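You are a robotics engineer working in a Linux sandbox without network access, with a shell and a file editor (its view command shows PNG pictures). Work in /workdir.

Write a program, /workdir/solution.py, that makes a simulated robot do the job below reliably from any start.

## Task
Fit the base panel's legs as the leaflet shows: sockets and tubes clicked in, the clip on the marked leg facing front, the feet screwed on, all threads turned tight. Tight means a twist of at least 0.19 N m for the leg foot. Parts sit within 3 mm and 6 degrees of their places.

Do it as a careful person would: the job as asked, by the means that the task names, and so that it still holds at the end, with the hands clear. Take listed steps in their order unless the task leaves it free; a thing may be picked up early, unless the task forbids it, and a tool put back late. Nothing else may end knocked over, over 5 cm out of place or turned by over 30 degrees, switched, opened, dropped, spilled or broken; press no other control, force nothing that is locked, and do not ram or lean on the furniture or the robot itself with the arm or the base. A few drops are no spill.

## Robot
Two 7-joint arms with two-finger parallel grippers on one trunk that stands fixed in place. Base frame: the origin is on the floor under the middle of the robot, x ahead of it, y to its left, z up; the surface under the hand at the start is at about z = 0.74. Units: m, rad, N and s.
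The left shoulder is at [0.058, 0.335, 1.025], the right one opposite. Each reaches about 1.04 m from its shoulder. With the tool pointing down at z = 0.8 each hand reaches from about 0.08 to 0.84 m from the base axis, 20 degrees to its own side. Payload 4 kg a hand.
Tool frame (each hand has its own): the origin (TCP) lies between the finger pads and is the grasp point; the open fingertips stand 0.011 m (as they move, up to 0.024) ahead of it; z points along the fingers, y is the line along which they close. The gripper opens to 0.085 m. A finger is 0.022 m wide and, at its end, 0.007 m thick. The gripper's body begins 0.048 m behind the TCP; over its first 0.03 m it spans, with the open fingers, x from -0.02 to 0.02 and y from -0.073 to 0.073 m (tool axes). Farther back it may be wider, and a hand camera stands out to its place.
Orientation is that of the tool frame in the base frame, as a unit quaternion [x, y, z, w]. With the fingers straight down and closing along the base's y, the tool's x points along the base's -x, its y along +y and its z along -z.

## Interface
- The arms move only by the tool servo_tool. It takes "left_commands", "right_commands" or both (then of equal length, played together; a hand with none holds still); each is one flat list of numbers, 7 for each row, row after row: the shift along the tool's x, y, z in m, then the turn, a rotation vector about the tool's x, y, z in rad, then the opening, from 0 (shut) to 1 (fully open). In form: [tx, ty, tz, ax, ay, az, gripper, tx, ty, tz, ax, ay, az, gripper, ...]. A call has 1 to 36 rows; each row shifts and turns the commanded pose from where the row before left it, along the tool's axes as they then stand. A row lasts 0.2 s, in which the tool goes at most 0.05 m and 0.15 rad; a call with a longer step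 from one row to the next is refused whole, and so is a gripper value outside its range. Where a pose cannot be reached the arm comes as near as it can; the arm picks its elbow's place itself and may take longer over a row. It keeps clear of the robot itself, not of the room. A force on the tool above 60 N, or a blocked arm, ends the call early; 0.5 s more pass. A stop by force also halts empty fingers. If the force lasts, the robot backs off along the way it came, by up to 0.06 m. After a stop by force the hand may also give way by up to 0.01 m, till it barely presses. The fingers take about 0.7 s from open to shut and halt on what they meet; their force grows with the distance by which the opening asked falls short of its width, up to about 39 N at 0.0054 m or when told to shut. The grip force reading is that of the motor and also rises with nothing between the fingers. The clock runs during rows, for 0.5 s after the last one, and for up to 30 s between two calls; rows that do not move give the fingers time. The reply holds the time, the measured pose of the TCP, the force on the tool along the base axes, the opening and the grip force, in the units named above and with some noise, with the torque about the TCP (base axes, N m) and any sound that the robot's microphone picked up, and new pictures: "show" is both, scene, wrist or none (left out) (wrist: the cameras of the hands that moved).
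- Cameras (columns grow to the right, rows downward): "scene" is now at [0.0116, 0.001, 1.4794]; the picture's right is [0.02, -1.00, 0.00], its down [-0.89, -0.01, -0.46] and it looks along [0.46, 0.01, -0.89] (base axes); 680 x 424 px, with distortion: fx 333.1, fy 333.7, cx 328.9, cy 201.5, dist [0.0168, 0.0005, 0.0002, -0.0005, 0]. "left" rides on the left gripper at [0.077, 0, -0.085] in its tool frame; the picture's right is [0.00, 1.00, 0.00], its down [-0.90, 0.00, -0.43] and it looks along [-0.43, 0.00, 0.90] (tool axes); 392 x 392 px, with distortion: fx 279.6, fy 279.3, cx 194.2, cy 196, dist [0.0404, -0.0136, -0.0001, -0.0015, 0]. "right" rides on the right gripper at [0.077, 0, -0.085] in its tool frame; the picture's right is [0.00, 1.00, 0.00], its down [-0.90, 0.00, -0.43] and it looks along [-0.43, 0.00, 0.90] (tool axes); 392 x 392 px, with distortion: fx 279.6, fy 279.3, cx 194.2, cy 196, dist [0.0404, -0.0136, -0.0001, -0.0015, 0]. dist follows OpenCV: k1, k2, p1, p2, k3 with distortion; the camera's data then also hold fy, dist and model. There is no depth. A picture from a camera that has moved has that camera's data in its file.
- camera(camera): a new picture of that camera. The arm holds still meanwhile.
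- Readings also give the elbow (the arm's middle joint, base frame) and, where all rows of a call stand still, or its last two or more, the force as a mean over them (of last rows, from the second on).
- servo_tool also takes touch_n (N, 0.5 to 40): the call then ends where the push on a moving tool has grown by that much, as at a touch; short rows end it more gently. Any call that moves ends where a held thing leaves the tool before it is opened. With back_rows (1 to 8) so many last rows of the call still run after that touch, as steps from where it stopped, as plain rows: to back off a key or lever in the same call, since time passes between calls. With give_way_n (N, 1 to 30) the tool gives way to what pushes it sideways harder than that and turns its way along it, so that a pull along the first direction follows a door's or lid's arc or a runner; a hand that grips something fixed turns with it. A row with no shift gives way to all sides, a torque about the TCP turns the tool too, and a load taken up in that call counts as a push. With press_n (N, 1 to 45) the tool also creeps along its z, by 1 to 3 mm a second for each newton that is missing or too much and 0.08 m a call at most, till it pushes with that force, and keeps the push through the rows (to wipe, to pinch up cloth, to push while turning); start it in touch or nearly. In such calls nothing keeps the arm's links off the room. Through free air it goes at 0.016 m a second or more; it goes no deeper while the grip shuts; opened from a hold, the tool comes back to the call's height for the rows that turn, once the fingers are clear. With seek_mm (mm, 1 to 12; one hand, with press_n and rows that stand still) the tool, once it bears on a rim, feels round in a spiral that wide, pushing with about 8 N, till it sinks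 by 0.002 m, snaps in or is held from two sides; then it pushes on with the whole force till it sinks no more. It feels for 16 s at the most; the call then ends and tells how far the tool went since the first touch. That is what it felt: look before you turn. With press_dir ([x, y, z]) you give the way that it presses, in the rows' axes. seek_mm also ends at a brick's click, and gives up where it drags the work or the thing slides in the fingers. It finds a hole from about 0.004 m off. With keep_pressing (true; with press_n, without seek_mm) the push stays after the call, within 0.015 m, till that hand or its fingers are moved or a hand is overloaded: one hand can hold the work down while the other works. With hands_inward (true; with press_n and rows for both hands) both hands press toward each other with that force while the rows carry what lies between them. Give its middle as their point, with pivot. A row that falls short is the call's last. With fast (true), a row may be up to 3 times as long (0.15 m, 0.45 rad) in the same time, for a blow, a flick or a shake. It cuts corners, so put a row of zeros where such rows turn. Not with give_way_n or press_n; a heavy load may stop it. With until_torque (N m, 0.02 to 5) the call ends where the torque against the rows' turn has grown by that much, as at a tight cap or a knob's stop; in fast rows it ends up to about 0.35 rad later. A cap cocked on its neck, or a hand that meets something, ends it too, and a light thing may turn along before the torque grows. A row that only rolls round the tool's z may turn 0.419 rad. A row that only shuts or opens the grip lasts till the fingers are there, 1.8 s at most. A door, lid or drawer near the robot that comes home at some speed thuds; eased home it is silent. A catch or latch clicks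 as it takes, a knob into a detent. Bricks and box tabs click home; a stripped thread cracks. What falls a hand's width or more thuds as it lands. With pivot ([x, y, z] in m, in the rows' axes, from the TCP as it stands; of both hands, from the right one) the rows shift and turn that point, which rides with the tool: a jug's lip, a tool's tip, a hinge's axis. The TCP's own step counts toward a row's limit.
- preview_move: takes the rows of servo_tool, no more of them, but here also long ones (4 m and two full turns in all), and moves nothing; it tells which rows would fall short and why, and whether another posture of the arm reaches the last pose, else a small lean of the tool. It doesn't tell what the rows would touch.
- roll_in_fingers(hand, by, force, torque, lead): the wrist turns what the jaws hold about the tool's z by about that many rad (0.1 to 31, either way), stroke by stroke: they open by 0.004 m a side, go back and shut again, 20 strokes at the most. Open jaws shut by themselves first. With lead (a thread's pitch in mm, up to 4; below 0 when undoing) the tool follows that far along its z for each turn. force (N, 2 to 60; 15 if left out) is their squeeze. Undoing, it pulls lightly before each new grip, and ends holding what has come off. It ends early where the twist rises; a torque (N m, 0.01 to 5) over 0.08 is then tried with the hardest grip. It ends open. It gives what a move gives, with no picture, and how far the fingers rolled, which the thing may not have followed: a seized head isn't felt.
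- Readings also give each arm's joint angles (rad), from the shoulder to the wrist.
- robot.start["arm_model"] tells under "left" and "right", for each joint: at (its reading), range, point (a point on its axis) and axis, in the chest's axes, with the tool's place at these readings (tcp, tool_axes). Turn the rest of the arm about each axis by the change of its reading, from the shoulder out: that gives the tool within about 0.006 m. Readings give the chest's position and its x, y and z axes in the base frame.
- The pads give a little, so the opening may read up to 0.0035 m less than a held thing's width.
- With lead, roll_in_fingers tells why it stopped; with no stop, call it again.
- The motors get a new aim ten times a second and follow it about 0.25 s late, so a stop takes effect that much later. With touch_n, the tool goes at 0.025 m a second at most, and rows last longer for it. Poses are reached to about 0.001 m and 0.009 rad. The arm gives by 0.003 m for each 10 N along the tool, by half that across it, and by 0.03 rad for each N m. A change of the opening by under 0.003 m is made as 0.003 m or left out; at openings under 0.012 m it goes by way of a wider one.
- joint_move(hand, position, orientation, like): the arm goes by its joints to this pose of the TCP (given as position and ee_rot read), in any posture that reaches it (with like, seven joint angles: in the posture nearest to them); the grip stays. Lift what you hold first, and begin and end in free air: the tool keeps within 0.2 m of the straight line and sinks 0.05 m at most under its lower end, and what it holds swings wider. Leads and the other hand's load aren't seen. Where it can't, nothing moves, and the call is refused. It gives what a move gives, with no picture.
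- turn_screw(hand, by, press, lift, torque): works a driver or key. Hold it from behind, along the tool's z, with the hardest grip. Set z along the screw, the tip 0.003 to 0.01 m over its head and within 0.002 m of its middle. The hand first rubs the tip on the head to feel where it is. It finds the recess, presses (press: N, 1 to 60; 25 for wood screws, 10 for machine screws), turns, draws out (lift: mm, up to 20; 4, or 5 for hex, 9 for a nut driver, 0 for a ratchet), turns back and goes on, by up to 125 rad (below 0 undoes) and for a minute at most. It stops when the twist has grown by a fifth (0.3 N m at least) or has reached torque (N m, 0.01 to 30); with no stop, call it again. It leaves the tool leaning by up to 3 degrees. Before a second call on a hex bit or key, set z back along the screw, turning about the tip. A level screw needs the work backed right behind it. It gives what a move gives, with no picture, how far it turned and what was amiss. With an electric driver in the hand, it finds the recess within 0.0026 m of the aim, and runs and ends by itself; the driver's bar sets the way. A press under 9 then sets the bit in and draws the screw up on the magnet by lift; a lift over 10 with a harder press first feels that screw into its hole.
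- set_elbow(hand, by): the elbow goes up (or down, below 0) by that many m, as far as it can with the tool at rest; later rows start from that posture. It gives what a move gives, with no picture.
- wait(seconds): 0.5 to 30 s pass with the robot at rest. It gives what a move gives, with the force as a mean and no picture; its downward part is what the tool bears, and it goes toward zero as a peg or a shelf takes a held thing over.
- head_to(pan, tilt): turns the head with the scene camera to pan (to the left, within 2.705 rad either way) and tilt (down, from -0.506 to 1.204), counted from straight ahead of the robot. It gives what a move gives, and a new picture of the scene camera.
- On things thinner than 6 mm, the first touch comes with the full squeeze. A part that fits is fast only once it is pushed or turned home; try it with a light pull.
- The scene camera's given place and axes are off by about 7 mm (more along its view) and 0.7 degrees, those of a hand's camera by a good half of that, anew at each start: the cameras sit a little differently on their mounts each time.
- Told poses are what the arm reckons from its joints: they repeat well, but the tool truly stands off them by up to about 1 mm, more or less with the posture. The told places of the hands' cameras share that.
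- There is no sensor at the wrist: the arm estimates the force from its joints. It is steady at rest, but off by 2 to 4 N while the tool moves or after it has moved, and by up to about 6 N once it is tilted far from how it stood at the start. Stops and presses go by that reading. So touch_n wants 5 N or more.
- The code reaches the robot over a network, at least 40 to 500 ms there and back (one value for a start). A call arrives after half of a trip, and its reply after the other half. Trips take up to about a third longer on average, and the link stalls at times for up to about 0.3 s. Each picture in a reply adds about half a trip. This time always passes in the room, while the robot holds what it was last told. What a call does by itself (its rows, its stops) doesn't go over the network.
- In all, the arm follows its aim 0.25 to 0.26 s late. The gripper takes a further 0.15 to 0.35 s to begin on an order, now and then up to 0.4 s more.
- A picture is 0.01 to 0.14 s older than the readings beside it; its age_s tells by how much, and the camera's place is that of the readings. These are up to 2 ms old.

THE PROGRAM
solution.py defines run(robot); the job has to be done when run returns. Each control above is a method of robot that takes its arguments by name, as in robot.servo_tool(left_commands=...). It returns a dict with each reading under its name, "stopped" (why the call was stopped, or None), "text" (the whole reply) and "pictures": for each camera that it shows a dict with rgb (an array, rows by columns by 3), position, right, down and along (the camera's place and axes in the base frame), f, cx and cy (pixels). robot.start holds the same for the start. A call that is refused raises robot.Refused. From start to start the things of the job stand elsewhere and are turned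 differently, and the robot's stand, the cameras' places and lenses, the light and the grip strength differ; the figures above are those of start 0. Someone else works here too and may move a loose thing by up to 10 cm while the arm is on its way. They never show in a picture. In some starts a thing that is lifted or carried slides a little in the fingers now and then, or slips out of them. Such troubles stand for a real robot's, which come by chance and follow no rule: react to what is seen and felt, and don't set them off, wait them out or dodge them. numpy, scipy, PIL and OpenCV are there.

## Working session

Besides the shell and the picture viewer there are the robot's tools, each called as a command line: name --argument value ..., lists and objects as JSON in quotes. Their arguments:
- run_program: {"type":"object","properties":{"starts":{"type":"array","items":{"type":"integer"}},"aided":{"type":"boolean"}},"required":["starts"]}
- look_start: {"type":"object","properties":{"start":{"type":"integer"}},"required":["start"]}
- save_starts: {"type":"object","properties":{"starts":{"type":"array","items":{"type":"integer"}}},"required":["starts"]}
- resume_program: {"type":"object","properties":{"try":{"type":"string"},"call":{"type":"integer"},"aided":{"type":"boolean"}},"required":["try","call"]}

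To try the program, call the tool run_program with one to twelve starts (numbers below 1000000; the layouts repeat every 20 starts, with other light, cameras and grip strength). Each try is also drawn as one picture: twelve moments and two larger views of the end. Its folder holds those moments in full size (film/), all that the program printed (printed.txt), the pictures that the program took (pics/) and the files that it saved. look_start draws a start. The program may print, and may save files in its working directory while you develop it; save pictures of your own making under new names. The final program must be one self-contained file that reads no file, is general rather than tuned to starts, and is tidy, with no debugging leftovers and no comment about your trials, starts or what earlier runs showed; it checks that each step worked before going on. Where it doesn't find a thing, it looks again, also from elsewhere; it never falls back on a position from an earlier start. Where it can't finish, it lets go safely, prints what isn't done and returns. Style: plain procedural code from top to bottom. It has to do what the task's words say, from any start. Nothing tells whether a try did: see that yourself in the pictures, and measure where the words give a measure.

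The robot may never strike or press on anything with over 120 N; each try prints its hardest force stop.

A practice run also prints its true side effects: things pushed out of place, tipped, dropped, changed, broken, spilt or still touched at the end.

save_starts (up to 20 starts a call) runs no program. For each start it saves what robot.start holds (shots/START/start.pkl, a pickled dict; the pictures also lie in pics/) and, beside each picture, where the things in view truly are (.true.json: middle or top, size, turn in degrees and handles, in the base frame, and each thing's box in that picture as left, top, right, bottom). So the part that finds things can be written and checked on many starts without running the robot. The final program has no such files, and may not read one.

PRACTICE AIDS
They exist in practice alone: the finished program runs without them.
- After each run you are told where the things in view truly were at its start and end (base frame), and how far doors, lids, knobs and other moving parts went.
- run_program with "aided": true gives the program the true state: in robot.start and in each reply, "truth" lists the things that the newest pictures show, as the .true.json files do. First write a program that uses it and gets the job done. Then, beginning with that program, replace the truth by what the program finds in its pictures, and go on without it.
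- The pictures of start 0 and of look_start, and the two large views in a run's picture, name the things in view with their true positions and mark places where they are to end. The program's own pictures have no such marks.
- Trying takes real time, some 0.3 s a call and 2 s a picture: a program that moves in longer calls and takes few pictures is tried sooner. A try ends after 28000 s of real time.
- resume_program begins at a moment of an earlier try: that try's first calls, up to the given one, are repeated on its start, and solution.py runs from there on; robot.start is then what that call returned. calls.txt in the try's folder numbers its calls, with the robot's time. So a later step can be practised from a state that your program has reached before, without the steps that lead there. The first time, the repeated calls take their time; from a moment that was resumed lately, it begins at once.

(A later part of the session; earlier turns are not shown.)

```bash
cd /workdir; cat dev/env.py; cat src/i_look.py
```

```text
import sys,glob,pickle,time,os
sys.path.insert(0,'/workdir/dev')
from mont import mont
exec(''.join(open(f).read() for f in sorted(glob.glob('/workdir/src/[a-y]_*.py'))),globals())
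np.set_printoptions(precision=4, suppress=True, linewidth=170)
def tool_of(r,h): return frame(Rotation.from_quat(r[h+'_ee_rot']).as_matrix(), r[h+'_position'])
def reset(): state.clear(); state.update(mounts={},casts={},table=0.74,fitted={},held=None,marked=None,failed=[],hand=None,pending=None)
def load010(s):
    L=pickle.load(open(f'/workdir/runs/010_start{s}/log.pkl','rb')); reset(); V=[]
    for e in L:
        c=e['cam']; v=make_view(c,e['pic'],*(() if c=='scene' else (tool_of(e['reading'],c),e['reading'][c+'_grip_width'])))
        v['tag']=e['tag']; v['truth']=e['truth']; V.append(v)
    return V
def show(view,items=(),scale=2,crop=None,hidden=True):
    im=np.clip(np.dstack([view['blue'],view['green'],view['red']])*190,0,255).astype(np.uint8)
    if hidden: im[view['hidden']&~(cv2.erode(view['hidden'].astype(np.uint8),np.ones((3,3)))>0)]=(255,0,0)
    im=cv2.resize(im,None,fx=scale,fy=scale,interpolation=cv2.INTER_CUBIC)
    for faces,pose in items:
        rel=inv(camera_pose(view))@pose
        for layer,solids in faces:
            p,n=outline(view,solids,rel)
            if not len(p): continue
            uv=pinhole(view,apply(rel,p)); g,c=find_edges(view,layer,uv,n,2)
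            for q,gg,cc in zip(uv,g,c): cv2.circle(im,tuple(int(k) for k in np.round(((q+.5)*scale-.5)*8)),6,(0,255,0) if cc>.3 and abs(gg)<0.6 else (0,0,255),-1,cv2.LINE_AA,3)
    if crop is not None:
        c,h=crop; im=cv2.getRectSubPix(im,(int(2*h*scale),)*2,tuple(float(k) for k in np.clip(c,0,np.array(view['size'][::-1])-1)*scale))
    return im
def calib(V):
    g=guess_panel(V[0]); state['panel']=fit_pose(V[:1],panel_faces(),g,[.02,.02,0,0,0,.1])[0]
    return calibrate([v for v in V if v['tag'] in('scene','cal')])
def true_parts(T):
    out=[]
    for t in T:
        k=t['name'].split()[-1]; c=np.array(t['centre']); y=np.radians(t['yaw']); ti=np.radians(t['tilt'])
        if k not in SOLIDS: continue
        if k=='tube': p=shift(*c)@spin(y)@pitch(-ti)@shift(z=-0.05)
        elif k=='foot': p=shift(*c)@spin(y)@pitch(-ti)@shift(z=-0.024)
        elif k=='socket': p=shift(*c)@spin(y)@shift(z=-0.009)
        else: p=shift(*c)@spin(y)@shift(0,0.0102,-0.011)
        out.append(dict(kind=k,pose=p,tilt=t['tilt']))
    return out
def visible(v,pose,m=30):
    uv=project(v,pose[None,:3,3])[0]; return (uv>m).all() and (uv<np.array(v['size'][::-1])-m).all() and not is_hidden(v,uv[None])[0] and (inv(camera_pose(v))@pose)[2,3]>0.05
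import json
def world_from_truth(s):
    th={}
    for c in ('scene','left','right'):
        for t in json.load(open(f'/workdir/shots/{s}/pics/000_{c}.true.json'))['things']: th[(t['name'],tuple(t['centre']))]=t
    T=list(th.values()); reset(); P=[t for t in T if 'panel' in t['name']][0]
    state.update(chest=np.array([0,0,1.025]),fitted={},panel=shift(*P['centre'])@shift(z=.009)@spin(np.radians(P['yaw'])),loose=true_parts(T),top=dict(pose=shift(.6,0,.7),half=np.array([.42,.62,.04])))
    state['boards']=[dict(pose=shift(*t['centre'])@spin(np.radians(t['yaw'])),half=np.array(t['size'])/2) for t in T if 'board' in t['name']]
    lf=[t for t in T if t['name']=='leaflet']; c,y=(lf[0]['centre'],lf[0]['yaw']) if lf else ([P['centre'][0]+(0.33 if abs(abs(P['yaw'])-90)>30 else 0.29),P['centre'][1]],-90)
    lean = shift(x=LEAFLET_FACE[0, 0]) @ pitch(np.arctan2(-LEAFLET_FACE[0, 0], LEAFLET_FACE[2, 2]))
    state['furniture']=[dict(pose=shift(c[0],c[1],.74)@spin(np.radians(y+90))@lean@shift(0.06,0,0.141),half=np.array([0.06, 0.21, 0.141]))]
    for p in state['loose']: p.update(merit=1,odds=1,views=2)

def load(run):
    """log entries of a run, each with a function view() that rebuilds its view in the logged state"""
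    D=pickle.load(open(f'/workdir/runs/{run}/log.pkl','rb'))
    fs=sorted(f for f in glob.glob(f'/workdir/runs/{run}/pics/*.png') if not os.path.basename(f).startswith('000')); fs.sort(key=lambda f:int(os.path.basename(f).split('_')[0]))
    J=[json.load(open(f[:-4]+'.json')) for f in fs]; k=0
    for e in D['log']:
        while not (fs[k].endswith(e['cam']+'.png') and norm(np.array(J[k]['position'])-e['pic']['position'])<2e-4): k+=1
        e['file']=fs[k]; k+=1
    return D['log']
import copy
def view_of(e,restore=True):
    if restore: state.clear(); state.update(copy.deepcopy(e['state']))
    c=e['cam']; pic=dict(e['pic'],rgb=cv2.imread(e['file'])[...,::-1])
    return make_view(c,pic,*(() if c=='scene' else (tool_of(e['reading'],c),e['reading'][c+'_grip_width'])))
# ---------------------------------------------------------------- looking

SEARCH_PLACES = [(0.3, 0.5), (0.58, 0.5), (0.62, 0.3), (0.3, 0.3), (0.3, 0.08), (0.52, 0.08)]


def look():
    hand = state["hand"]
    return make_view(hand, call("camera", camera=hand)["pictures"][hand], tool_pose(), float(reading("grip_width")))


def look_over_table():
    park()
    return make_view("scene", call("camera", camera="scene")["pictures"]["scene"])


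def look_at(target, bearings, dip=25, distance=0.22):
    """A view of the target along one of these bearings, about that many degrees off the vertical."""
    options = block(np.atleast_1d(bearings), np.radians((0, -20, 20, -45, 45)), np.radians((0, -10, 10)))
    options = np.vstack([np.c_[options, np.full(len(options), extra)] for extra in (0, 0.05)])
    bearing, swerve, nod, extra = options.T
    tools = (shift(*target) @ spin(bearing + swerve) @ pitch(np.arctan2(-SIGHT[0], SIGHT[2]) - np.radians(dip) - nod)
             @ frame(DOWN, (0, 0, 0)) @ frame(pos=-LENS - np.outer(distance + extra, SIGHT)))
    sight = [(*LENS + SIGHT * along, 0.002) for along in np.arange(0.04, distance - 0.075, 0.02)]
    costs = 2 * np.abs(swerve) + 3 * np.abs(nod) + 8 * extra + 0.15 * apart(state["aim"], tools)[1]
    go(easiest(tools, costs, np.vstack([balls_now(), sight])))
    return look()


def looks_at(viewpoints):
    """The views from those of these viewpoints that the hand can get to."""
    views = []
    for viewpoint in viewpoints:
        with suppress(Setback):
            views.append(look_at(*viewpoint))
    return views


def sweep(places):
    side = SIDE[state["hand"]]
    return looks_at(((x, y, state["table"] + 0.02), np.radians(70) * side, 15, 0.36) for x, y in places)


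def find_panel(scene):
    """Finds the panel in a picture of the scene camera; a panel that has not moved keeps its finer pose."""
    guess = guess_panel(scene)
    if state["panel"] is not None:
        options = [state["panel"]] + ([] if guess is None else [guess])
        options = [fit_panel([scene], option, 0.01, (10, 6, 3, 2, 1.5)) for option in options]
        pose = max(options, key=lambda option: option[1])[0]
        if np.dot((1, 0.15), apart(pose, state["panel"])) > 0.003:
            state["panel"] = pose
    elif guess is not None:
        state["panel"] = fit_pose([scene], panel_faces(), guess, [0.02, 0.02, 0, 0, 0, 0.1])[0]


def map_table(scene, views=()):
    leaflet = find_leaflet(scene)
    state["furniture"] = [leaflet] if leaflet else []
    state["top"], cartons = find_table(scene)
    state["furniture"] += cartons
    update_parts([scene, *views])
    state["boards"] = find_boards(scene)


def first_survey():
    """Finds the panel and the parts, and with the panel as a gauge, how the three cameras sit on their mounts."""
    for pan, nod in ((0, 1.05), (0, 0.85), (0.4, 1.0), (-0.4, 1.0)):
        call("head_to", pan=pan, tilt=nod)
        scene = look_over_table()
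        find_panel(scene)
        if state["panel"] is not None:
            break
    else:
        raise Setback("the panel is not in sight")
    map_table(scene)
    middle, gauges, views = state["panel"][:3, 3], [scene], []
    sides = [np.sign(middle_of(part)[1]) for part in loose_parts("socket")]
    for hand in sorted(SIDE, key=lambda hand: sides.count(SIDE[hand])):
        use_hand(hand)
        side = SIDE[hand]
        views += sweep((x, middle[1] + 0.35 * side) for x in (0.33, 0.55))
        corner = min(apply(state["panel"], LEGS), key=lambda leg: norm(leg[:2] - (0.36, 0.12 * side)))
        close_ups = [(corner, np.radians(bearing) * side, dip) for bearing, dip in ((190, 25), (100, 35), (10, 25))]
        gauges += looks_at([(middle, np.radians(90) * side, 10, 0.4)] + close_ups)
    share = calibrate([masked(view, parts_mask(view, state["loose"], 8)) for view in gauges])
    state["marked"] = marked_leg(gauges[::-1])
    if share < 0.4 or state["marked"] is None or len(state["mounts"]) < 3:
        state.update(mounts={}, marked=None, loose=[])
        raise Setback("the pictures of the panel don't agree")
    map_table(scene, views + gauges[1:])
    for part in state["loose"]:
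        part["examined"] = part["views"] > 1


def examine(kind, point):
    """Looks at a place from all sides and finds out how a part of this kind lies there."""
    use_hand("left" if point[1] > 0 else "right")
    views = looks_at((point, np.radians(bearing) * SIDE[state["hand"]], 30, 0.25) for bearing in (-60, 30, 120, 210))
    update_parts(views)
    near = [part for part in state["loose"]
            if norm(middle_of(part) - point) < 0.05 and (part["kind"] == kind or part["merit"] < 0.8)]
    if len(views) > 1:
        state["loose"] = [part for part in state["loose"] if not any(part is other for other in near)]
        views = [masked(clear_of_furniture(view), parts_mask(view, known_parts(), 1)) for view in views]
        guesses = [refit(guess, views, [], LEANING) for guess in near + leaning_guesses(kind, views, point)]
        adopt([dict(guess, examined=True) for guess in guesses if guess is not None], views)


def examine_new(kind):
    """Examines the parts of this kind that have not been seen from several sides since they came to lie there."""
    for place in [middle_of(part) for part in loose_parts(kind) if not part.get("examined")]:
        examine(kind, place)


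def unexplained_places(scene, kind):
    """Where something shows that is not accounted for and may be a part of this kind."""
    height, scene = state["table"] + 0.025, clear_of_furniture(scene)
    top = top_view(clear_of(scene, [panel_box()] * (kind == "clip")), height, CELL, [TINT[kind]])
    sure = [part for part in known_parts() if part.get("merit", 1) > 0.8 or part["kind"] == kind]
    pixels = patches(masked(top, parts_mask(top, sure, 1)), TINT[kind], 0.014 if kind == "clip" else 0.022)
    places = [unproject(top, pixel, height) for pixel in pixels]
    places += [middle_of(guess) for guess in clip_guesses(scene, 1)] if kind == "clip" else []
    return [place for place in places if covers(state["top"], place)]


def survey(kind, thorough):
    """Looks the table over again; if asked, or if a part of this kind is missing, from the hands too."""
    scene = look_over_table()
    find_panel(scene)
    for leg in open_legs(kind) if kind != "socket" and not state["held"] else []:
        offset = standing(scene, kind, leg)
        if offset is not None and state["pending"] is None:
            state["fitted"][kind, leg], state["pending"] = offset, (kind, leg)
    map_table(scene)
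    if state["held"] or state["pending"]:
        return
    for part in loose_parts(kind) if thorough else []:
        part["examined"] = False
    examine_new(kind)
    for place in unexplained_places(scene, kind):
        if len(loose_parts(kind)) < unfitted(kind):
            examine(kind, place)
    for hand, side in SIDE.items():
        if thorough or len(loose_parts(kind)) < unfitted(kind):
            use_hand(hand)
            update_parts([scene, *sweep((x, y * side) for x, y in SEARCH_PLACES)])


def fit_panel(views, pose, spread, reaches):
    """Fits the panel's place on the table to its marks and the parts on it.

    Also returns how many points of their outlines fit, and how many are in sight.
    """
    def moved(steps):
        return nudge(pose, np.r_[steps[:2], 0, 0, 0, steps[2]], pose[:3, 3])

    def seen(steps, view):
        return inv(camera_pose(view)) @ moved(steps)

    parts = [dict(part, pose=pose @ inv(state["panel"]) @ part["pose"]) for part in fitted_parts()]
    legs = black_solids(parts, pose)
    sightings = []
    for view in views:
        view = masked(view, parts_mask(view, state["loose"] + held_parts(view), 4))
        sightings += [(masked(view, parts_mask(view, parts, 4)), panel_faces(), partial(seen, view=view)),
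                      (view, [("black", legs)], partial(seen, view=view))]
    steps, share, count = fit_outlines(sightings, (spread, spread, 6 * spread), reaches)
    in_sight = sum(len(outline(view, solids, place(steps))[0])
                   for view, faces, place in sightings for _, solids in faces)
    return moved(steps), count * ramp(share, 0.2, 0.5), in_sight


def black_solids(parts, pose):
    """The solids of the black parts that show above the panel, in the frame of this pose."""
    return [apply(inv(pose) @ part["pose"], solid) for part in parts if part["kind"] != "clip"
            for solid in SOLIDS[part["kind"]] if solid[:, 2].min() >= 0]


def track_panel(view):
    """Follows the panel, which lies loose and shifts a little as it is worked on."""
    near = fit_panel([view], state["panel"], 0.002, (4, 3, 2, 1.5))
    far = fit_panel([view], state["panel"], 0.01, (24, 16, 10, 6, 3, 2, 1.5))
    pose, count, in_sight = far if far[1] > 1.1 * near[1] else near
    if near[2] > 30 and count < 0.5 * in_sight:
        raise Setback("the panel is not where it was")
    if count > 30:
        state["panel"] = pose


def standing(view, kind, leg):
    """The offset from its seat in which this kind of part stands on this leg, or None if the view shows none.

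    The clip may face any way, and only a fit of more than its ring tells which.
    """
    home, offset = seat(kind, leg), state["fitted"].get((kind, leg), shift(z=ENTRY_HEIGHT[kind]))
    bare, turns, fewest = ((kind, "socket"), range(0, 360, 15), 30) if kind == "clip" else ((kind,), [0], 0)
    others = [part for part in known_parts() if part.get("leg") != leg or part["kind"] not in bare]
    spread = (0.0004, 0.0004, 0.005, 0.005, 0.005, 0.1 if kind == "clip" else 0.01)
    starts = home @ offset @ spin(np.radians(turns))
    fits = [refit(dict(kind=kind, pose=start), [view], others, spread) for start in starts]
    fits = [fit for fit in fits if fit is not None and fit["merit"] > 0.55 and fit["edges"] > fewest]
    if not fits:
        return None
    offset = inv(home) @ max(fits, key=lambda fit: fit["merit"] * fit["edges"])["pose"]
    return shift(z=offset[2, 3]) @ spin(heading(offset) * (kind == "clip"))


def see_seat(view, kind, leg):
    """The seat of this kind of part on this leg, measured on what is there to take it."""
    track_panel(view)
    others = [part for part in known_parts() if part.get("leg") != leg or part["kind"] == "clip"]
    view, home = masked(view, parts_mask(view, others + held_parts(view), 4)), seat(kind, leg)
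    solids = black_solids([part for part in fitted_parts() if part["leg"] == leg], home)
    solids = solids or [disc(0.005, 0, x) for x in (-PEG_X, PEG_X)]
    return fit_pose([view], [("black", solids)], home, (0.001, 0.001, 0, 0, 0, 0), (3, 2, 1.5))[0]


def held_parts(view):
    held = state["held"]
    return [dict(kind=held["kind"], pose=view["tool"] @ held["grip"])] if held and view["tool"] is not None else []


def see_grip(view):
    """Measures how the held part sits in the fingers; it may have slid or turned."""
    held, tool = state["held"], view["tool"]
    kind = held["kind"]
    view = masked(view, parts_mask(view, [part for part in known_parts() if part["kind"] != "clip"], 2))
    pads = np.array([0.0, 0.0, 0.008])
    spread = np.array([0.001, 0.0003, 0.001, 0.005, 0.015, 0.005 if kind == "clip" else 0.05])

    def fit(slip, looseness, reaches):
        start = tool @ nudge(held["grip"], slip, pads)
        return fit_pose([view], faces_of(kind, start), start, spread * (looseness, 1, looseness, 1, looseness, 1),
                        reaches, tool[:3, :3], apply(inv(start) @ tool, [pads])[0])

    slips = np.diag([0.006, 0, 0.008, 0, 0.15, 0.1 * (kind == "socket")])
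    slips = np.unique(np.vstack([slips, -slips]), axis=0)
    still = fit(np.zeros(6), 1, (6, 4, 3, 2, 1.5))
    slid = max((fit(slip, 5, (10, 8, 6, 4, 3, 2, 1.5)) for slip in slips), key=lambda found: found[2])
    pose, _, count = slid if slid[2] > 1.2 * still[2] else still
    if count > 15:
        held["grip"] = inv(tool) @ pose


def way_round(view, part):
    """1 if the view shows the tube's open end where its pose has it, -1 if it is the other way round, else 0."""
    eye = camera_pose(view)[:3, 3]
    end = 0.1 * (apply(inv(part["pose"]), [eye])[0, 2] > 0.05)
    sight = eye - apply(part["pose"], [(0, 0, end)])[0]
    in_front = [other for other in known_parts()
                if norm(middle_of(other) - eye) < norm(sight) + 0.02 and spacing(other, part) > 0.02]
    view = masked(view, parts_mask(view, in_front, 1))
    rings = lathe((0.003, end), (0.007, end)), disc(0.0137, end)
    bore, rim = (project(view, apply(part["pose"], points)) for points in rings)
    bore, rim = (-sample(view["black"], pixels[~is_hidden(view, pixels)]) for pixels in (bore, rim))
    if np.sign(end - 0.05) * unit(sight) @ part["pose"][:3, 2] < 0.3 or len(bore) < 60 or len(rim) < 20:
        return 0
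    return 1 if (np.percentile(bore, 25) < 0.55 * np.percentile(rim, 30)) == (end > 0) else -1


def locate(part, views):
    """The loose part as these views show it, if it still stands about where it stood."""
    update_parts(views)
    found = min(loose_parts(part["kind"]), key=lambda other: spacing(other, part), default=None)
    if found is not None and spacing(found, part) < 0.04:
        others = [other for other in known_parts() if other is not found]
        spread = (0.003, 0.003, 0.002, 0.04, 0.04, 0.1) if len(views) > 1 else RESTING
        found.update(refit(found, views, others, spread) or {})
        check = refit(found, views[-1:], others, (0.0005, 0.0005, 0.0005, 0.005, 0.005, 0.005))
        if check is not None and check["merit"] > 0.5:
            if part["kind"] == "tube" and sum(way_round(view, found) for view in views) < 0:
                found["pose"] = turned_over(found)
            return found
    raise Setback(f"the {part['kind']} is not where it was")


def see_pegs(view, place):
    """Sets the held socket's pegs, and those of its neighbours, along the holes that it has left in its board."""
    def darkness(pose):
        holes = project(view, apply(pose, np.vstack([disc(0.002, 0, x) for x in (-PEG_X, PEG_X)])))
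        return np.median(sample(view["black"], holes))

    if darkness(place @ spin(np.pi / 2)) > darkness(place) + 0.1:
        place, state["held"]["grip"] = place @ spin(np.pi / 2), state["held"]["grip"] @ spin(np.pi / 2)
    for part in loose_parts("socket"):
        if tilt(part["pose"]) < 0.1 and abs(wrap(heading(part["pose"]) - heading(place), np.pi)) > np.pi / 4:
            part["pose"] = part["pose"] @ spin(np.pi / 2)
```

```bash
cd /workdir; cat > dev/probe.py <<'E'
import numpy as np
def run(robot):
    r=robot.start
    print(r['text'][:900])
    for c in ('left','right','scene'):
        q=robot.camera(camera=c)
        print(c,[(t['name'],t['centre'],t.get('yaw'),t.get('tilt')) for t in q.get('truth',[]) if 'tube' in t['name'] or 'panel' in t['name'] or 'socket' in t['name']])
E
cp dev/probe.py solution.py; cat dev/debug.py | head -80
```

```text
# ================================================================ development logging (not part of the final program)
import pickle as _pk, copy as _cp, time as _tm, base64 as _b64, zlib as _zl, traceback as _tb, sys as _sys
np.set_printoptions(precision=4, suppress=True, linewidth=170)
_D = dict(n=0, log=[], snaps={}, truth=None, out=[])
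def _p(*a):
    _D['out'].append(f"{_D['n']:4d} {state['reading'].get('time',0):6.1f} " + ' '.join(str(x) for x in a))
def _snap(): return _cp.deepcopy({k: v for k, v in state.items() if k not in ('robot', 'reading')})
def _stack():
    return [f.name for f in _tb.extract_stack() if not f.name.startswith(('_', '<')) and f.name in globals() and f.name not in ('call', 'run')]
_call = call
def call(control, **a):
    _D['n'] += 1
    r = _call(control, **a)
    st = _stack()
    if r.get('truth') is not None and control == 'camera': _D['truth'] = r['truth']
    if control == 'camera':
        c = a['camera']
        _D['log'].append(dict(n=_D['n'], stack=st, cam=c, pic={k: v for k, v in r['pictures'][c].items() if k != 'rgb'}, truth=r.get('truth'), state=_snap(),
                              reading={k: v for k, v in state['reading'].items() if k.startswith(('left_', 'right_', 'time'))}))
    elif state['hand']:
        extra = [l for l in r['text'].split('\n') if not l.startswith(('left_', 'right_', 'chest', 'head', 'time', 'left joints', 'right joints'))]
        opt = {k: v for k, v in a.items() if k in ('touch_n', 'press_n', 'seek_mm', 'until_torque')}
        if extra or opt or 'screw_home' in st or 'press' in st:
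            _p('  ', '/'.join(st[-3:-1]), opt, 'p', reading('position'), 'F', reading('ft_force'), 'M', reading('moment'), 'w', reading('grip_width'), 'j7', reading('joint angles')[6], [e[:400] for e in extra])
    return r
def _near(kind, pos):
    c = [t for t in (_D['truth'] or []) if t['name'].endswith(kind)]
    return min(c, key=lambda t: norm(t['centre'] - pos)) if c else None
_REF = {'socket': (0, 0, 0.009), 'tube': (0, 0, 0.05), 'clip': (0, -0.0098, 0.011), 'foot': (0, 0, 0.024)}
def _err(kind, pose, axes=np.eye(3)):
    c = apply(pose, [_REF[kind]])[0]; t = _near(kind, c)
    if t is None: return ''
    return f"err {(axes.T @ (c - t['centre']) * 1e3).round(1)} tilt {np.degrees(tilt(pose)):.1f}/{t['tilt']}" + (f" yaw {np.degrees(wrap(heading(pose) - np.radians(t['yaw']), np.pi * (1 + (kind == 'clip')))):.1f}" if kind in ('socket', 'clip') else '')
def _wrap(name, before=None, after=None):
    f = globals()[name]
    def _w(*a, **k):
        x = before(*a, **k) if before else None
        try: r = f(*a, **k)
        except Setback as e:
            _p('!!', name, e); raise
        if after: after(x, r, *a, **k)
        return r
    globals()[name] = _w
def _fn(kind):
    _D['snaps'][_D['n']] = _snap(); _p('=====', kind, 'loose', ''.join(p['kind'][0] for p in state['loose']), f'cpu {_tm.process_time():.0f}'); _save()
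_wrap('fit_next', _fn)
_wrap('take', lambda part, legs, g: _p('take', g['hand'], middle_of(part), f"tilt {np.degrees(tilt(part['pose'])):.0f} leg {g['leg']} cost {g['total']:.1f}"))
_wrap('locate', None, lambda x, r, part, views: _p('locate', len(views), f"merit {r['merit']:.2f}", _err(r['kind'], r['pose']), 'n', len(state['loose'])))
_wrap('close_on', None, lambda x, r, kind, g: _p('grip', f"slant {np.degrees(slant(g['tool'])):.0f} lean {np.degrees(slant(g['grip'])):.0f} w {reading('grip_width')} f {reading('grip_force')}", (tool_pose() - g['tool'])[:3, 3] * 1e3))
def _sg(x, r, view):
    h = state['held']; d = (h['grip'] @ inv(x))
    _p('see_grip d', ((h['grip'] - x)[:3, 3] * 1e3).round(1), np.degrees(rotvec(d[:3, :3])).round(1), _err(h['kind'], view['tool'] @ h['grip'], view['tool'][:3, :3]))
_wrap('see_grip', lambda view: state['held']['grip'].copy(), _sg)
def _tp(x, r, view):
    t = _near('panel', x[:3, 3]); P = state['panel']
    _p('panel d', ((P - x)[:2, 3] * 1e3).round(1), f'{np.degrees(wrap(heading(P) - heading(x))):.1f}', *(('err', ((P[:2, 3] - t['centre'][:2]) * 1e3).round(1), f"{np.degrees(wrap(heading(P) - np.radians(t['yaw']))):.1f}") if t else ()))
_wrap('track_panel', lambda view: state['panel'].copy(), _tp)
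_wrap('see_seat', None, lambda x, r, view, kind, leg: _p('seat', leg, ((r - seat(kind, leg))[:2, 3] * 1e3).round(1), r[:3, 3]))
def _si(leg, twist, feel_round): _D['snaps'][_D['n']] = _snap(); _p('set_in', leg, f'{np.degrees(twist):.0f}')
_wrap('set_in', _si, lambda x, r, leg, twist, feel_round: _p('set_in ->', r, f"h {height_over(seat(state['held']['kind'], leg)) * 1e3:.1f}"))
def _go(x, r, goal):
    q = reading('joint angles'); m = posture(state['hand'], goal); s = SIDE[state['hand']]
    if _D['n'] - x > 2 or abs(wrap(q[6] - m[3])) > 0.5: _p('go calls', _D['n'] - x, 'q', q, 'model', np.round(m, 2))
def _pl(x, r, poses, **o):
    e = inv(poses[-1]) @ tool_pose(); st = _stack()
    if not o and (norm(e[:3, 3]) > 0.0025 or norm(rotvec(e[:3, :3])) > 0.02) and 'press' not in st:
        _p('  off', '/'.join(st[-2:]), len(poses), (e[:3, 3] * 1e3).round(1), rotvec(e[:3, :3]).round(3), 'q0', x, 'q', reading('joint angles'), 'model', np.round(posture(state['hand'], poses[-1]), 2), poses[-1][:3, 3].round(3), poses[-1][:3, 2].round(2))
_wrap('play', lambda poses, **o: reading('joint angles'), _pl)
_wrap('go', lambda goal: _D['n'], _go)
def _st(x, r, view, kind, leg):
    t = _near(kind, apply(seat(kind, leg), [_REF[kind]])[0]); P = _near('panel', state['panel'][:3, 3])
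    _p('standing', kind, leg, view['name'], None if r is None else f"z {r[2, 3] * 1e3:.1f} yaw {np.degrees(heading(r)):.1f}", *(('true z', round(t['centre'][2], 4), 'yaw', np.round(np.degrees(wrap(np.radians(t['yaw'] - P['yaw']))), 1)) if t and P else ()))
_wrap('standing', None, _st)
_wrap('feels_tight', None, lambda x, r, idle: _p('feels_tight', r, f"idle {idle:.2f} M {reading('moment')[2]:.2f}", {k: round(v[2, 3] / THREAD_LEAD, 1) for k, v in state['fitted'].items() if v[2, 3]}))
_wrap('hover', None, lambda x, r, leg, twist: _p('hover', f"slant {np.degrees(slant(state['aim'])):.0f}", ((tool_pose() @ state['held']['grip'])[:3, 3] - seat(state['held']['kind'], leg)[:3, 3]).round(3)))
_wrap('calibrate', None, lambda x, r, views: _p('calibrate', len(views), f'{r:.2f}', state['panel'][:3, 3]))
for _n in ('put_down', 'survey', 'grip_standing', 'make_fast', 'click_home', 'screw_home', 'look_at', 'back_off'):
    if _n in globals():
```

resume_program --try "036_start114" --call 312 --aided true

```text
start 114: the program ran to its end; ended at 730 s after 3 calls; force stops 0; side effects: lg tube2 is still touched; picture: runs/037_start114/film.png
truly, at the start (base frame, m): unit base panel middle [0.406, -0.08, 0.749], turned -93.0 degrees; leg clip middle [0.606, 0.335, 0.751], turned 42.0 degrees; leg socket middle [0.337, 0.32, 0.761], turned -103.0 degrees; leg tube middle [0.642, 0.163, 0.756], turned -95.0 degrees; leg foot middle [0.305, -0.361, 0.767], turned -82.0 degrees; leg socket middle [0.317, 0.238, 0.761], turned -103.0 degrees; leg tube middle [0.566, -0.308, 0.79], turned -99.0 degrees; leg foot middle [0.297, -0.519, 0.759], turned -144.0 degrees; leg socket middle [0.419, 0.301, 0.761], turned -103.0 degrees; leg tube middle [0.585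, 0.202, 0.79], turned -80.0 degrees; leg foot middle [0.513, -0.386, 0.764], turned -111.0 degrees; leg socket middle [0.4, 0.218, 0.761], turned -103.0 degrees; leg tube middle [0.499, -0.308, 0.79], turned -104.0 degrees; leg foot middle [0.52, -0.529, 0.764], turned 158.0 degrees; leaflet middle [0.726, -0.194, 0.873], turned -93.0 degrees; socket board middle [0.368, 0.269, 0.746], turned -103.0 degrees
truly, at the end (base frame, m): unit base panel middle [0.407, -0.081, 0.749], turned -93.0 degrees; leg clip middle [0.606, 0.335, 0.751], turned 42.0 degrees; leg socket middle [0.489, -0.22, 0.767], turned -93.0 degrees; leg tube middle [0.504, 0.049, 0.813], turned 11.0 degrees; leg foot middle [0.305, -0.361, 0.767], turned -82.0 degrees; leg socket middle [0.31, -0.211, 0.767], turned -93.0 degrees; leg tube middle [0.566, -0.308, 0.79], turned -99.0 degrees; leg foot middle [0.297, -0.519, 0.759], turned -144.0 degrees; leg socket middle [0.504, 0.049, 0.767], turned -93.0 degrees; leg tube middle [0.363, 0.061, 0.87], turned 134.0 degrees; leg foot middle [0.513, -0.386, 0.764], turned -111.0 degrees; leg socket middle [0.324, 0.059, 0.767], turned 87.0 degrees; leg tube middle [0.499, -0.308, 0.79], turned -104.0 degrees; leg foot middle [0.52, -0.529, 0.764], turned 158.0 degrees; socket board middle [0.368, 0.269, 0.746], turned -103.0 degrees; foot board middle [0.353, -0.397, 0.752], turned -82.0 degrees
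taken
left [('unit base panel', [0.407, -0.081, 0.749], -93.0, 0), ('leg socket', [0.489, -0.22, 0.767], -93.0, 0), ('leg tube', [0.504, 0.049, 0.813], 11.0, 0), ('leg socket', [0.31, -0.211, 0.767], -93.0, 0), ('leg tube', [0.566, -0.308, 0.79], -99.0, 0), ('leg socket', [0.504, 0.049, 0.767], -93.0, 0), ('leg tube', [0.362, 0.061, 0.87], 134.0, 26), ('leg socket', [0.324, 0.059, 0.767], 87.0, 0), ('leg tube', [0.499, -0.308, 0.79], -104.0, 0), ('socket board', [0.368, 0.269, 0.746], -103.0, 0)]
right [('unit base panel', [0.407, -0.081, 0.749], -93.0, 0), ('leg socket', [0.489, -0.22, 0.767], -93.0, 0), ('leg tube', [0.504, 0.049, 0.813], 11.0, 0), ('leg socket', [0.31, -0.211, 0.767], -93.0, 0), ('leg tube', [0.566, -0.308, 0.79], -99.0, 0), ('leg socket', [0.504, 0.049, 0.767], -93.0, 0), ('leg tube', [0.363, 0.061, 0.87], 134.0, 26), ('leg socket', [0.324, 0.059, 0.767], 87.0, 0), ('leg tube', [0.499, -0.308, 0.79], -104.0, 0), ('socket board', [0.368, 0.269, 0.746], -103.0, 0)]
scene [('unit base panel', [0.407, -0.081, 0.749], -93.0, 0), ('leg socket', [0.489, -0.22, 0.767], -93.0, 0), ('leg tube', [0.504, 0.049, 0.813], 11.0, 0), ('leg socket', [0.31, -0.211, 0.767], -93.0, 0), ('leg tube', [0.566, -0.308, 0.79], -99.0, 0), ('leg socket', [0.504, 0.049, 0.767], -93.0, 0), ('leg tube', [0.363, 0.061, 0.87], 134.0, 26), ('leg socket', [0.324, 0.059, 0.767], 87.0, 0), ('leg tube', [0.499, -0.308, 0.79], -104.0, 0), ('socket board', [0.368, 0.269, 0.746], -103.0, 0)]
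```

```bash
cd /workdir; ls runs/037_start114/pics | tail -20; ls runs/037_start114/pics | wc -l
```

```text
359_left.json
359_left.png
360_left.json
360_left.png
361_right.json
361_right.png
362_scene.json
362_scene.png
8
```

View /workdir/runs/037_start114/pics/360_left.png

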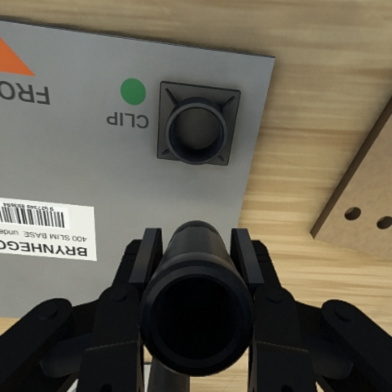

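resume_program --try "036_start114" --call 317 --aided true

```text
start 114: the program ran to its end; ended at 746 s after 3 calls; force stops 0; side effects: lg tube2 is still touched; picture: runs/038_start114/film.png
truly, at the start (base frame, m): unit base panel middle [0.406, -0.08, 0.749], turned -93.0 degrees; leg clip middle [0.606, 0.335, 0.751], turned 42.0 degrees; leg socket middle [0.337, 0.32, 0.761], turned -103.0 degrees; leg tube middle [0.642, 0.163, 0.756], turned -95.0 degrees; leg foot middle [0.305, -0.361, 0.767], turned -82.0 degrees; leg socket middle [0.317, 0.238, 0.761], turned -103.0 degrees; leg tube middle [0.566, -0.308, 0.79], turned -99.0 degrees; leg foot middle [0.297, -0.519, 0.759], turned -144.0 degrees; leg socket middle [0.419, 0.301, 0.761], turned -103.0 degrees; leg tube middle [0.585, 0.202, 0.79], turned -80.0 degrees; leg foot middle [0.513, -0.386, 0.764], turned -111.0 degrees; leg socket middle [0.4, 0.218, 0.761], turned -103.0 degrees; leg tube middle [0.499, -0.308, 0.79], turned -104.0 degrees; leg foot middle [0.52, -0.529, 0.764], turned 158.0 degrees; leaflet middle [0.726, -0.194, 0.873], turned -93.0 degrees; socket board middle [0.368, 0.269, 0.746], turned -103.0 degrees
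truly, at the end (base frame, m): unit base panel middle [0.407, -0.081, 0.749], turned -93.0 degrees; leg clip middle [0.606, 0.335, 0.751], turned 42.0 degrees; leg socket middle [0.489, -0.22, 0.767], turned -93.0 degrees; leg tube middle [0.504, 0.049, 0.813], turned 11.0 degrees; leg foot middle [0.305, -0.361, 0.767], turned -82.0 degrees; leg socket middle [0.31, -0.211, 0.767], turned -93.0 degrees; leg tube middle [0.566, -0.308, 0.79], turned -99.0 degrees; leg foot middle [0.297, -0.519, 0.759], turned -144.0 degrees; leg socket middle [0.504, 0.049, 0.767], turned -93.0 degrees; leg tube middle [0.35, 0.057, 0.808], turned 132.0 degrees; leg foot middle [0.513, -0.386, 0.764], turned -111.0 degrees; leg socket middle [0.324, 0.059, 0.767], turned 87.0 degrees; leg tube middle [0.499, -0.308, 0.79], turned -104.0 degrees; leg foot middle [0.52, -0.529, 0.764], turned 158.0 degrees; socket board middle [0.368, 0.269, 0.746], turned -103.0 degrees; foot board middle [0.353, -0.397, 0.752], turned -82.0 degrees
time: 745.2
left_position: [0.3408, 0.0588, 0.8224]
left_ee_rot: [-0.016, 0.996, -0.05, 0.067]
left_ft_force: [-0.3, -0.4, 1.4]
left_mean force: [-1.33, 1.12, 6.89]
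left_moment: [0.22, -0.19, 0.04]
left_grip_width: 0.0328
left_grip_force: 43.7
left_joint angles: [0.049, 0.777, -1.105, 2.149, 1.189, 0.801, 1.194]
left_elbow: [0.3512, 0.3251, 1.329]
right_position: [0.2701, -0.62, 1.08]
right_ee_rot: [0.867, 0.498, 0.001, -0.001]
right_ft_force: [0.1, 2.2, 0.9]
right_mean force: [0.18, 2.32, 1.15]
right_moment: [-0.32, 0.11, 0.01]
right_grip_width: 0.0853
right_grip_force: 0.1
right_joint angles: [-1.365, 0.143, -0.483, 1.613, 0.065, 1.403, 1.918]
right_elbow: [0.0662, -0.387, 1.442]
left joints allow a turn about the tool's z of: [1.92, -6.283]
the left tool went since the first touch: [0.0156, -0.0002, -0.0299]
chest position: [-0.0002, -0.0001, 1.0247]
chest axes: [[1.0, 0.0, 0.0], [0.0
left [('unit base panel', [0.407, -0.081, 0.749], -93.0, 0), ('leg socket', [0.489, -0.22, 0.767], -93.0, 0), ('leg tube', [0.504, 0.049, 0.813], 11.0, 0), ('leg socket', [0.31, -0.211, 0.767], -93.0, 0), ('leg tube', [0.566, -0.308, 0.79], -99.0, 0), ('leg socket', [0.504, 0.049, 0.767], -93.0, 0), ('leg tube', [0.35, 0.058, 0.808], 132.0, 32), ('leg socket', [0.324, 0.059, 0.767], 87.0, 0), ('leg tube', [0.499, -0.308, 0.79], -104.0, 0), ('socket board', [0.368, 0.269, 0.746], -103.0, 0)]
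right [('unit base panel', [0.407, -0.081, 0.749], -93.0, 0), ('leg socket', [0.489, -0.22, 0.767], -93.0, 0), ('leg tube', [0.504, 0.049, 0.813], 11.0, 0), ('leg socket', [0.31, -0.211, 0.767], -93.0, 0), ('leg tube', [0.566, -0.308, 0.79], -99.0, 0), ('leg socket', [0.504, 0.049, 0.767], -93.0, 0), ('leg tube', [0.35, 0.057, 0.808], 132.0, 32), ('leg socket', [0.324, 0.059, 0.767], 87.0, 0), ('leg tube', [0.499, -0.308, 0.79], -104.0, 0), ('socket board', [0.368, 0.269, 0.746], -103.0, 0)]
scene [('unit base panel', [0.407, -0.081, 0.749], -93.0, 0), ('leg socket', [0.489, -0.22, 0.767], -93.0, 0), ('leg tube', [0.504, 0.049, 0.813], 11.0, 0), ('leg socket', [0.31, -0.211, 0.767], -93.0, 0), ('leg tube', [0.566, -0.308, 0.79], -99.0, 0), ('leg socket', [0.504, 0.049, 0.767], -93.0, 0), ('leg tube', [0.35, 0.057, 0.808], 132.0, 32), ('leg socket', [0.324, 0.059, 0.767], 87.0, 0), ('leg tube', [0.499, -0.308, 0.79], -104.0, 0), ('socket board', [0.368, 0.269, 0.746], -103.0, 0)]
```

resume_program --try "036_start114" --call 289 --aided true

```text
start 114: the program ran to its end; ended at 693 s after 3 calls; force stops 0; side effects: lg tube2 is still touched; picture: runs/039_start114/film.png
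truly, at the start (base frame, m): unit base panel middle [0.406, -0.08, 0.749], turned -93.0 degrees; leg clip middle [0.606, 0.335, 0.751], turned 42.0 degrees; leg socket middle [0.337, 0.32, 0.761], turned -103.0 degrees; leg tube middle [0.642, 0.163, 0.756], turned -95.0 degrees; leg foot middle [0.305, -0.361, 0.767], turned -82.0 degrees; leg socket middle [0.317, 0.238, 0.761], turned -103.0 degrees; leg tube middle [0.566, -0.308, 0.79], turned -99.0 degrees; leg foot middle [0.297, -0.519, 0.759], turned -144.0 degrees; leg socket middle [0.419, 0.301, 0.761], turned -103.0 degrees; leg tube middle [0.585, 0.202, 0.79], turned -80.0 degrees; leg foot middle [0.513, -0.386, 0.764], turned -111.0 degrees; leg socket middle [0.4, 0.218, 0.761], turned -103.0 degrees; leg tube middle [0.499, -0.308, 0.79], turned -104.0 degrees; leg foot middle [0.52, -0.529, 0.764], turned 158.0 degrees; leaflet middle [0.726, -0.194, 0.873], turned -93.0 degrees; socket board middle [0.368, 0.269, 0.746], turned -103.0 degrees
truly, at the end (base frame, m): unit base panel middle [0.407, -0.081, 0.749], turned -93.0 degrees; leg clip middle [0.606, 0.335, 0.751], turned 42.0 degrees; leg socket middle [0.489, -0.22, 0.767], turned -93.0 degrees; leg tube middle [0.504, 0.049, 0.813], turned 11.0 degrees; leg foot middle [0.305, -0.361, 0.767], turned -82.0 degrees; leg socket middle [0.31, -0.211, 0.767], turned -93.0 degrees; leg tube middle [0.566, -0.308, 0.79], turned -99.0 degrees; leg foot middle [0.297, -0.519, 0.759], turned -144.0 degrees; leg socket middle [0.504, 0.049, 0.767], turned -93.0 degrees; leg tube middle [0.581, 0.198, 0.818], turned -54.0 degrees; leg foot middle [0.513, -0.386, 0.764], turned -111.0 degrees; leg socket middle [0.324, 0.059, 0.767],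 turned 87.0 degrees; leg tube middle [0.499, -0.308, 0.79], turned -104.0 degrees; leg foot middle [0.52, -0.529, 0.764], turned 158.0 degrees; socket board middle [0.368, 0.269, 0.746], turned -103.0 degrees; foot board middle [0.353, -0.397, 0.752], turned -82.0 degrees
time: 692.1
left_position: [0.5798, 0.1984, 0.8789]
left_ee_rot: [0.997, -0.083, -0.002, 0.001]
left_ft_force: [-1.7, 1.1, 0.8]
left_moment: [0.02, -0.51, 0.16]
left_grip_width: 0.0316
left_grip_force: 41.3
left_joint angles: [-0.061, 0.763, -0.555, 1.407, 0.421, 1.094, -0.398]
left_elbow: [0.348, 0.354, 1.3313]
right_position: [0.2703, -0.6198, 1.08]
right_ee_rot: [0.867, 0.498, 0.001, -0.001]
right_ft_force: [0.6, 0.7, 1.2]
right_moment: [0.01, 0.05, -0.03]
right_grip_width: 0.0853
right_grip_force: 0.0
right_joint angles: [-1.365, 0.143, -0.483, 1.613, 0.065, 1.403, 1.918]
right_elbow: [0.0661, -0.387, 1.442]
left joints allow a turn about the tool's z of: [3.84, -3.665]
chest position: [-0.0002, -0.0001, 1.0247]
chest axes: [[1.0, 0.0, 0.0], [0.0, 1.0, 0.0], [0.0, 0.0, 1.0]]
head pan, tilt: [-0.002, 1.051]
left [('unit base panel', [0.407, -0.081, 0.749], -93.0, 0), ('leg socket', [0.489, -0.22, 0.767], -93.0, 0), ('leg tube', [0.504, 0.049, 0.813], 11.0, 0), ('leg socket', [0.31, -0.211, 0.767], -93.0, 0), ('leg tube', [0.566, -0.308, 0.79], -99.0, 0), ('leg socket', [0.504, 0.049, 0.767], -93.0, 0), ('leg tube', [0.581, 0.198, 0.819], -54.0, 0), ('leg socket', [0.324, 0.059, 0.767], 87.0, 0), ('leg tube', [0.499, -0.308, 0.79], -104.0, 0), ('socket board', [0.368, 0.269, 0.746], -103.0, 0)]
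right [('unit base panel', [0.407, -0.081, 0.749], -93.0, 0), ('leg socket', [0.489, -0.22, 0.767], -93.0, 0), ('leg tube', [0.504, 0.049, 0.813], 11.0, 0), ('leg socket', [0.31, -0.211, 0.767], -93.0, 0), ('leg tube', [0.566, -0.308, 0.79], -99.0, 0), ('leg socket', [0.504, 0.049, 0.767], -93.0, 0), ('leg tube', [0.581, 0.198, 0.818], -54.0, 0), ('leg socket', [0.324, 0.059, 0.767], 87.0, 0), ('leg tube', [0.499, -0.308, 0.79], -104.0, 0), ('socket board', [0.368, 0.269, 0.746], -103.0, 0)]
scene [('unit base panel', [0.407, -0.081, 0.749], -93.0, 0), ('leg socket', [0.489, -0.22, 0.767], -93.0, 0), ('leg tube', [0.504, 0.049, 0.813], 11.0, 0), ('leg socket', [0.31, -0.211, 0.767], -93.0, 0), ('leg tube', [0.566, -0.308, 0.79], -99.0, 0), ('leg socket', [0.504, 0.049, 0.767], -93.0, 0), ('leg tube', [0.581, 0.198, 0.818], -54.0, 0), ('leg socket', [0.324, 0.059, 0.767], 87.0, 0), ('leg tube', [0.499, -0.308, 0.79], -104.0, 0), ('socket board', [0.368, 0.269, 0.746], -103.0, 0)]
```

resume_program --try "036_start114" --call 295 --aided true

```text
start 114: the program ran to its end; ended at 706 s after 3 calls; force stops 0; side effects: lg tube2 is still touched; picture: runs/040_start114/film.png
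truly, at the start (base frame, m): unit base panel middle [0.406, -0.08, 0.749], turned -93.0 degrees; leg clip middle [0.606, 0.335, 0.751], turned 42.0 degrees; leg socket middle [0.337, 0.32, 0.761], turned -103.0 degrees; leg tube middle [0.642, 0.163, 0.756], turned -95.0 degrees; leg foot middle [0.305, -0.361, 0.767], turned -82.0 degrees; leg socket middle [0.317, 0.238, 0.761], turned -103.0 degrees; leg tube middle [0.566, -0.308, 0.79], turned -99.0 degrees; leg foot middle [0.297, -0.519, 0.759], turned -144.0 degrees; leg socket middle [0.419, 0.301, 0.761], turned -103.0 degrees; leg tube middle [0.585, 0.202, 0.79], turned -80.0 degrees; leg foot middle [0.513, -0.386, 0.764], turned -111.0 degrees; leg socket middle [0.4, 0.218, 0.761], turned -103.0 degrees; leg tube middle [0.499, -0.308, 0.79], turned -104.0 degrees; leg foot middle [0.52, -0.529, 0.764], turned 158.0 degrees; leaflet middle [0.726, -0.194, 0.873], turned -93.0 degrees; socket board middle [0.368, 0.269, 0.746], turned -103.0 degrees
truly, at the end (base frame, m): unit base panel middle [0.407, -0.081, 0.749], turned -93.0 degrees; leg clip middle [0.606, 0.335, 0.751], turned 42.0 degrees; leg socket middle [0.489, -0.22, 0.767], turned -93.0 degrees; leg tube middle [0.504, 0.049, 0.813], turned 11.0 degrees; leg foot middle [0.305, -0.361, 0.767], turned -82.0 degrees; leg socket middle [0.31, -0.211, 0.767], turned -93.0 degrees; leg tube middle [0.566, -0.308, 0.79], turned -99.0 degrees; leg foot middle [0.297, -0.519, 0.759], turned -144.0 degrees; leg socket middle [0.504, 0.049, 0.767], turned -93.0 degrees; leg tube middle [0.329, 0.062, 0.836], turned 124.0 degrees; leg foot middle [0.513, -0.386, 0.764], turned -111.0 degrees; leg socket middle [0.324, 0.059, 0.767],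 turned 87.0 degrees; leg tube middle [0.499, -0.308, 0.79], turned -104.0 degrees; leg foot middle [0.52, -0.529, 0.764], turned 158.0 degrees; socket board middle [0.368, 0.269, 0.746], turned -103.0 degrees; foot board middle [0.353, -0.397, 0.752], turned -82.0 degrees
time: 705.4
left_position: [0.3276, 0.0622, 0.8545]
left_ee_rot: [-0.029, 0.999, 0.0, 0.018]
left_ft_force: [-0.6, 0.8, 0.3]
left_moment: [0.05, -0.26, -0.02]
left_grip_width: 0.0328
left_grip_force: 41.4
left_joint angles: [0.021, 0.824, -1.257, 2.011, 0.974, 1.061, 1.33]
left_elbow: [0.365, 0.333, 1.3153]
right_position: [0.2703, -0.6198, 1.0801]
right_ee_rot: [0.867, 0.498, 0.001, -0.001]
right_ft_force: [-0.4, 1.6, 1.3]
right_moment: [-0.21, 0.03, -0.11]
right_grip_width: 0.0853
right_grip_force: 0.0
right_joint angles: [-1.365, 0.143, -0.483, 1.613, 0.065, 1.403, 1.918]
right_elbow: [0.0661, -0.387, 1.442]
left joints allow a turn about the tool's z of: [1.92, -6.283]
chest position: [-0.0002, -0.0001, 1.0247]
chest axes: [[1.0, 0.0, 0.0], [0.0, 1.0, 0.0], [0.0, 0.0, 1.0]]
head pan, tilt: [-0.002, 1.051]
left [('unit base panel', [0.407, -0.081, 0.749], -93.0, 0), ('leg socket', [0.489, -0.22, 0.767], -93.0, 0), ('leg tube', [0.504, 0.049, 0.813], 11.0, 0), ('leg socket', [0.31, -0.211, 0.767], -93.0, 0), ('leg tube', [0.566, -0.308, 0.79], -99.0, 0), ('leg socket', [0.504, 0.049, 0.767], -93.0, 0), ('leg tube', [0.329, 0.062, 0.836], 124.0, 2), ('leg socket', [0.324, 0.059, 0.767], 87.0, 0), ('leg tube', [0.499, -0.308, 0.79], -104.0, 0), ('socket board', [0.368, 0.269, 0.746], -103.0, 0)]
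right [('unit base panel', [0.407, -0.081, 0.749], -93.0, 0), ('leg socket', [0.489, -0.22, 0.767], -93.0, 0), ('leg tube', [0.504, 0.049, 0.813], 11.0, 0), ('leg socket', [0.31, -0.211, 0.767], -93.0, 0), ('leg tube', [0.566, -0.308, 0.79], -99.0, 0), ('leg socket', [0.504, 0.049, 0.767], -93.0, 0), ('leg tube', [0.329, 0.062, 0.836], 124.0, 2), ('leg socket', [0.324, 0.059, 0.767], 87.0, 0), ('leg tube', [0.499, -0.308, 0.79], -104.0, 0), ('socket board', [0.368, 0.269, 0.746], -103.0, 0)]
scene [('unit base panel', [0.407, -0.081, 0.749], -93.0, 0), ('leg socket', [0.489, -0.22, 0.767], -93.0, 0), ('leg tube', [0.504, 0.049, 0.813], 11.0, 0), ('leg socket', [0.31, -0.211, 0.767], -93.0, 0), ('leg tube', [0.566, -0.308, 0.79], -99.0, 0), ('leg socket', [0.504, 0.049, 0.767], -93.0, 0), ('leg tube', [0.329, 0.062, 0.836], 124.0, 2), ('leg socket', [0.324, 0.059, 0.767], 87.0, 0), ('leg tube', [0.499, -0.308, 0.79], -104.0, 0), ('socket board', [0.368, 0.269, 0.746], -103.0, 0)]
```

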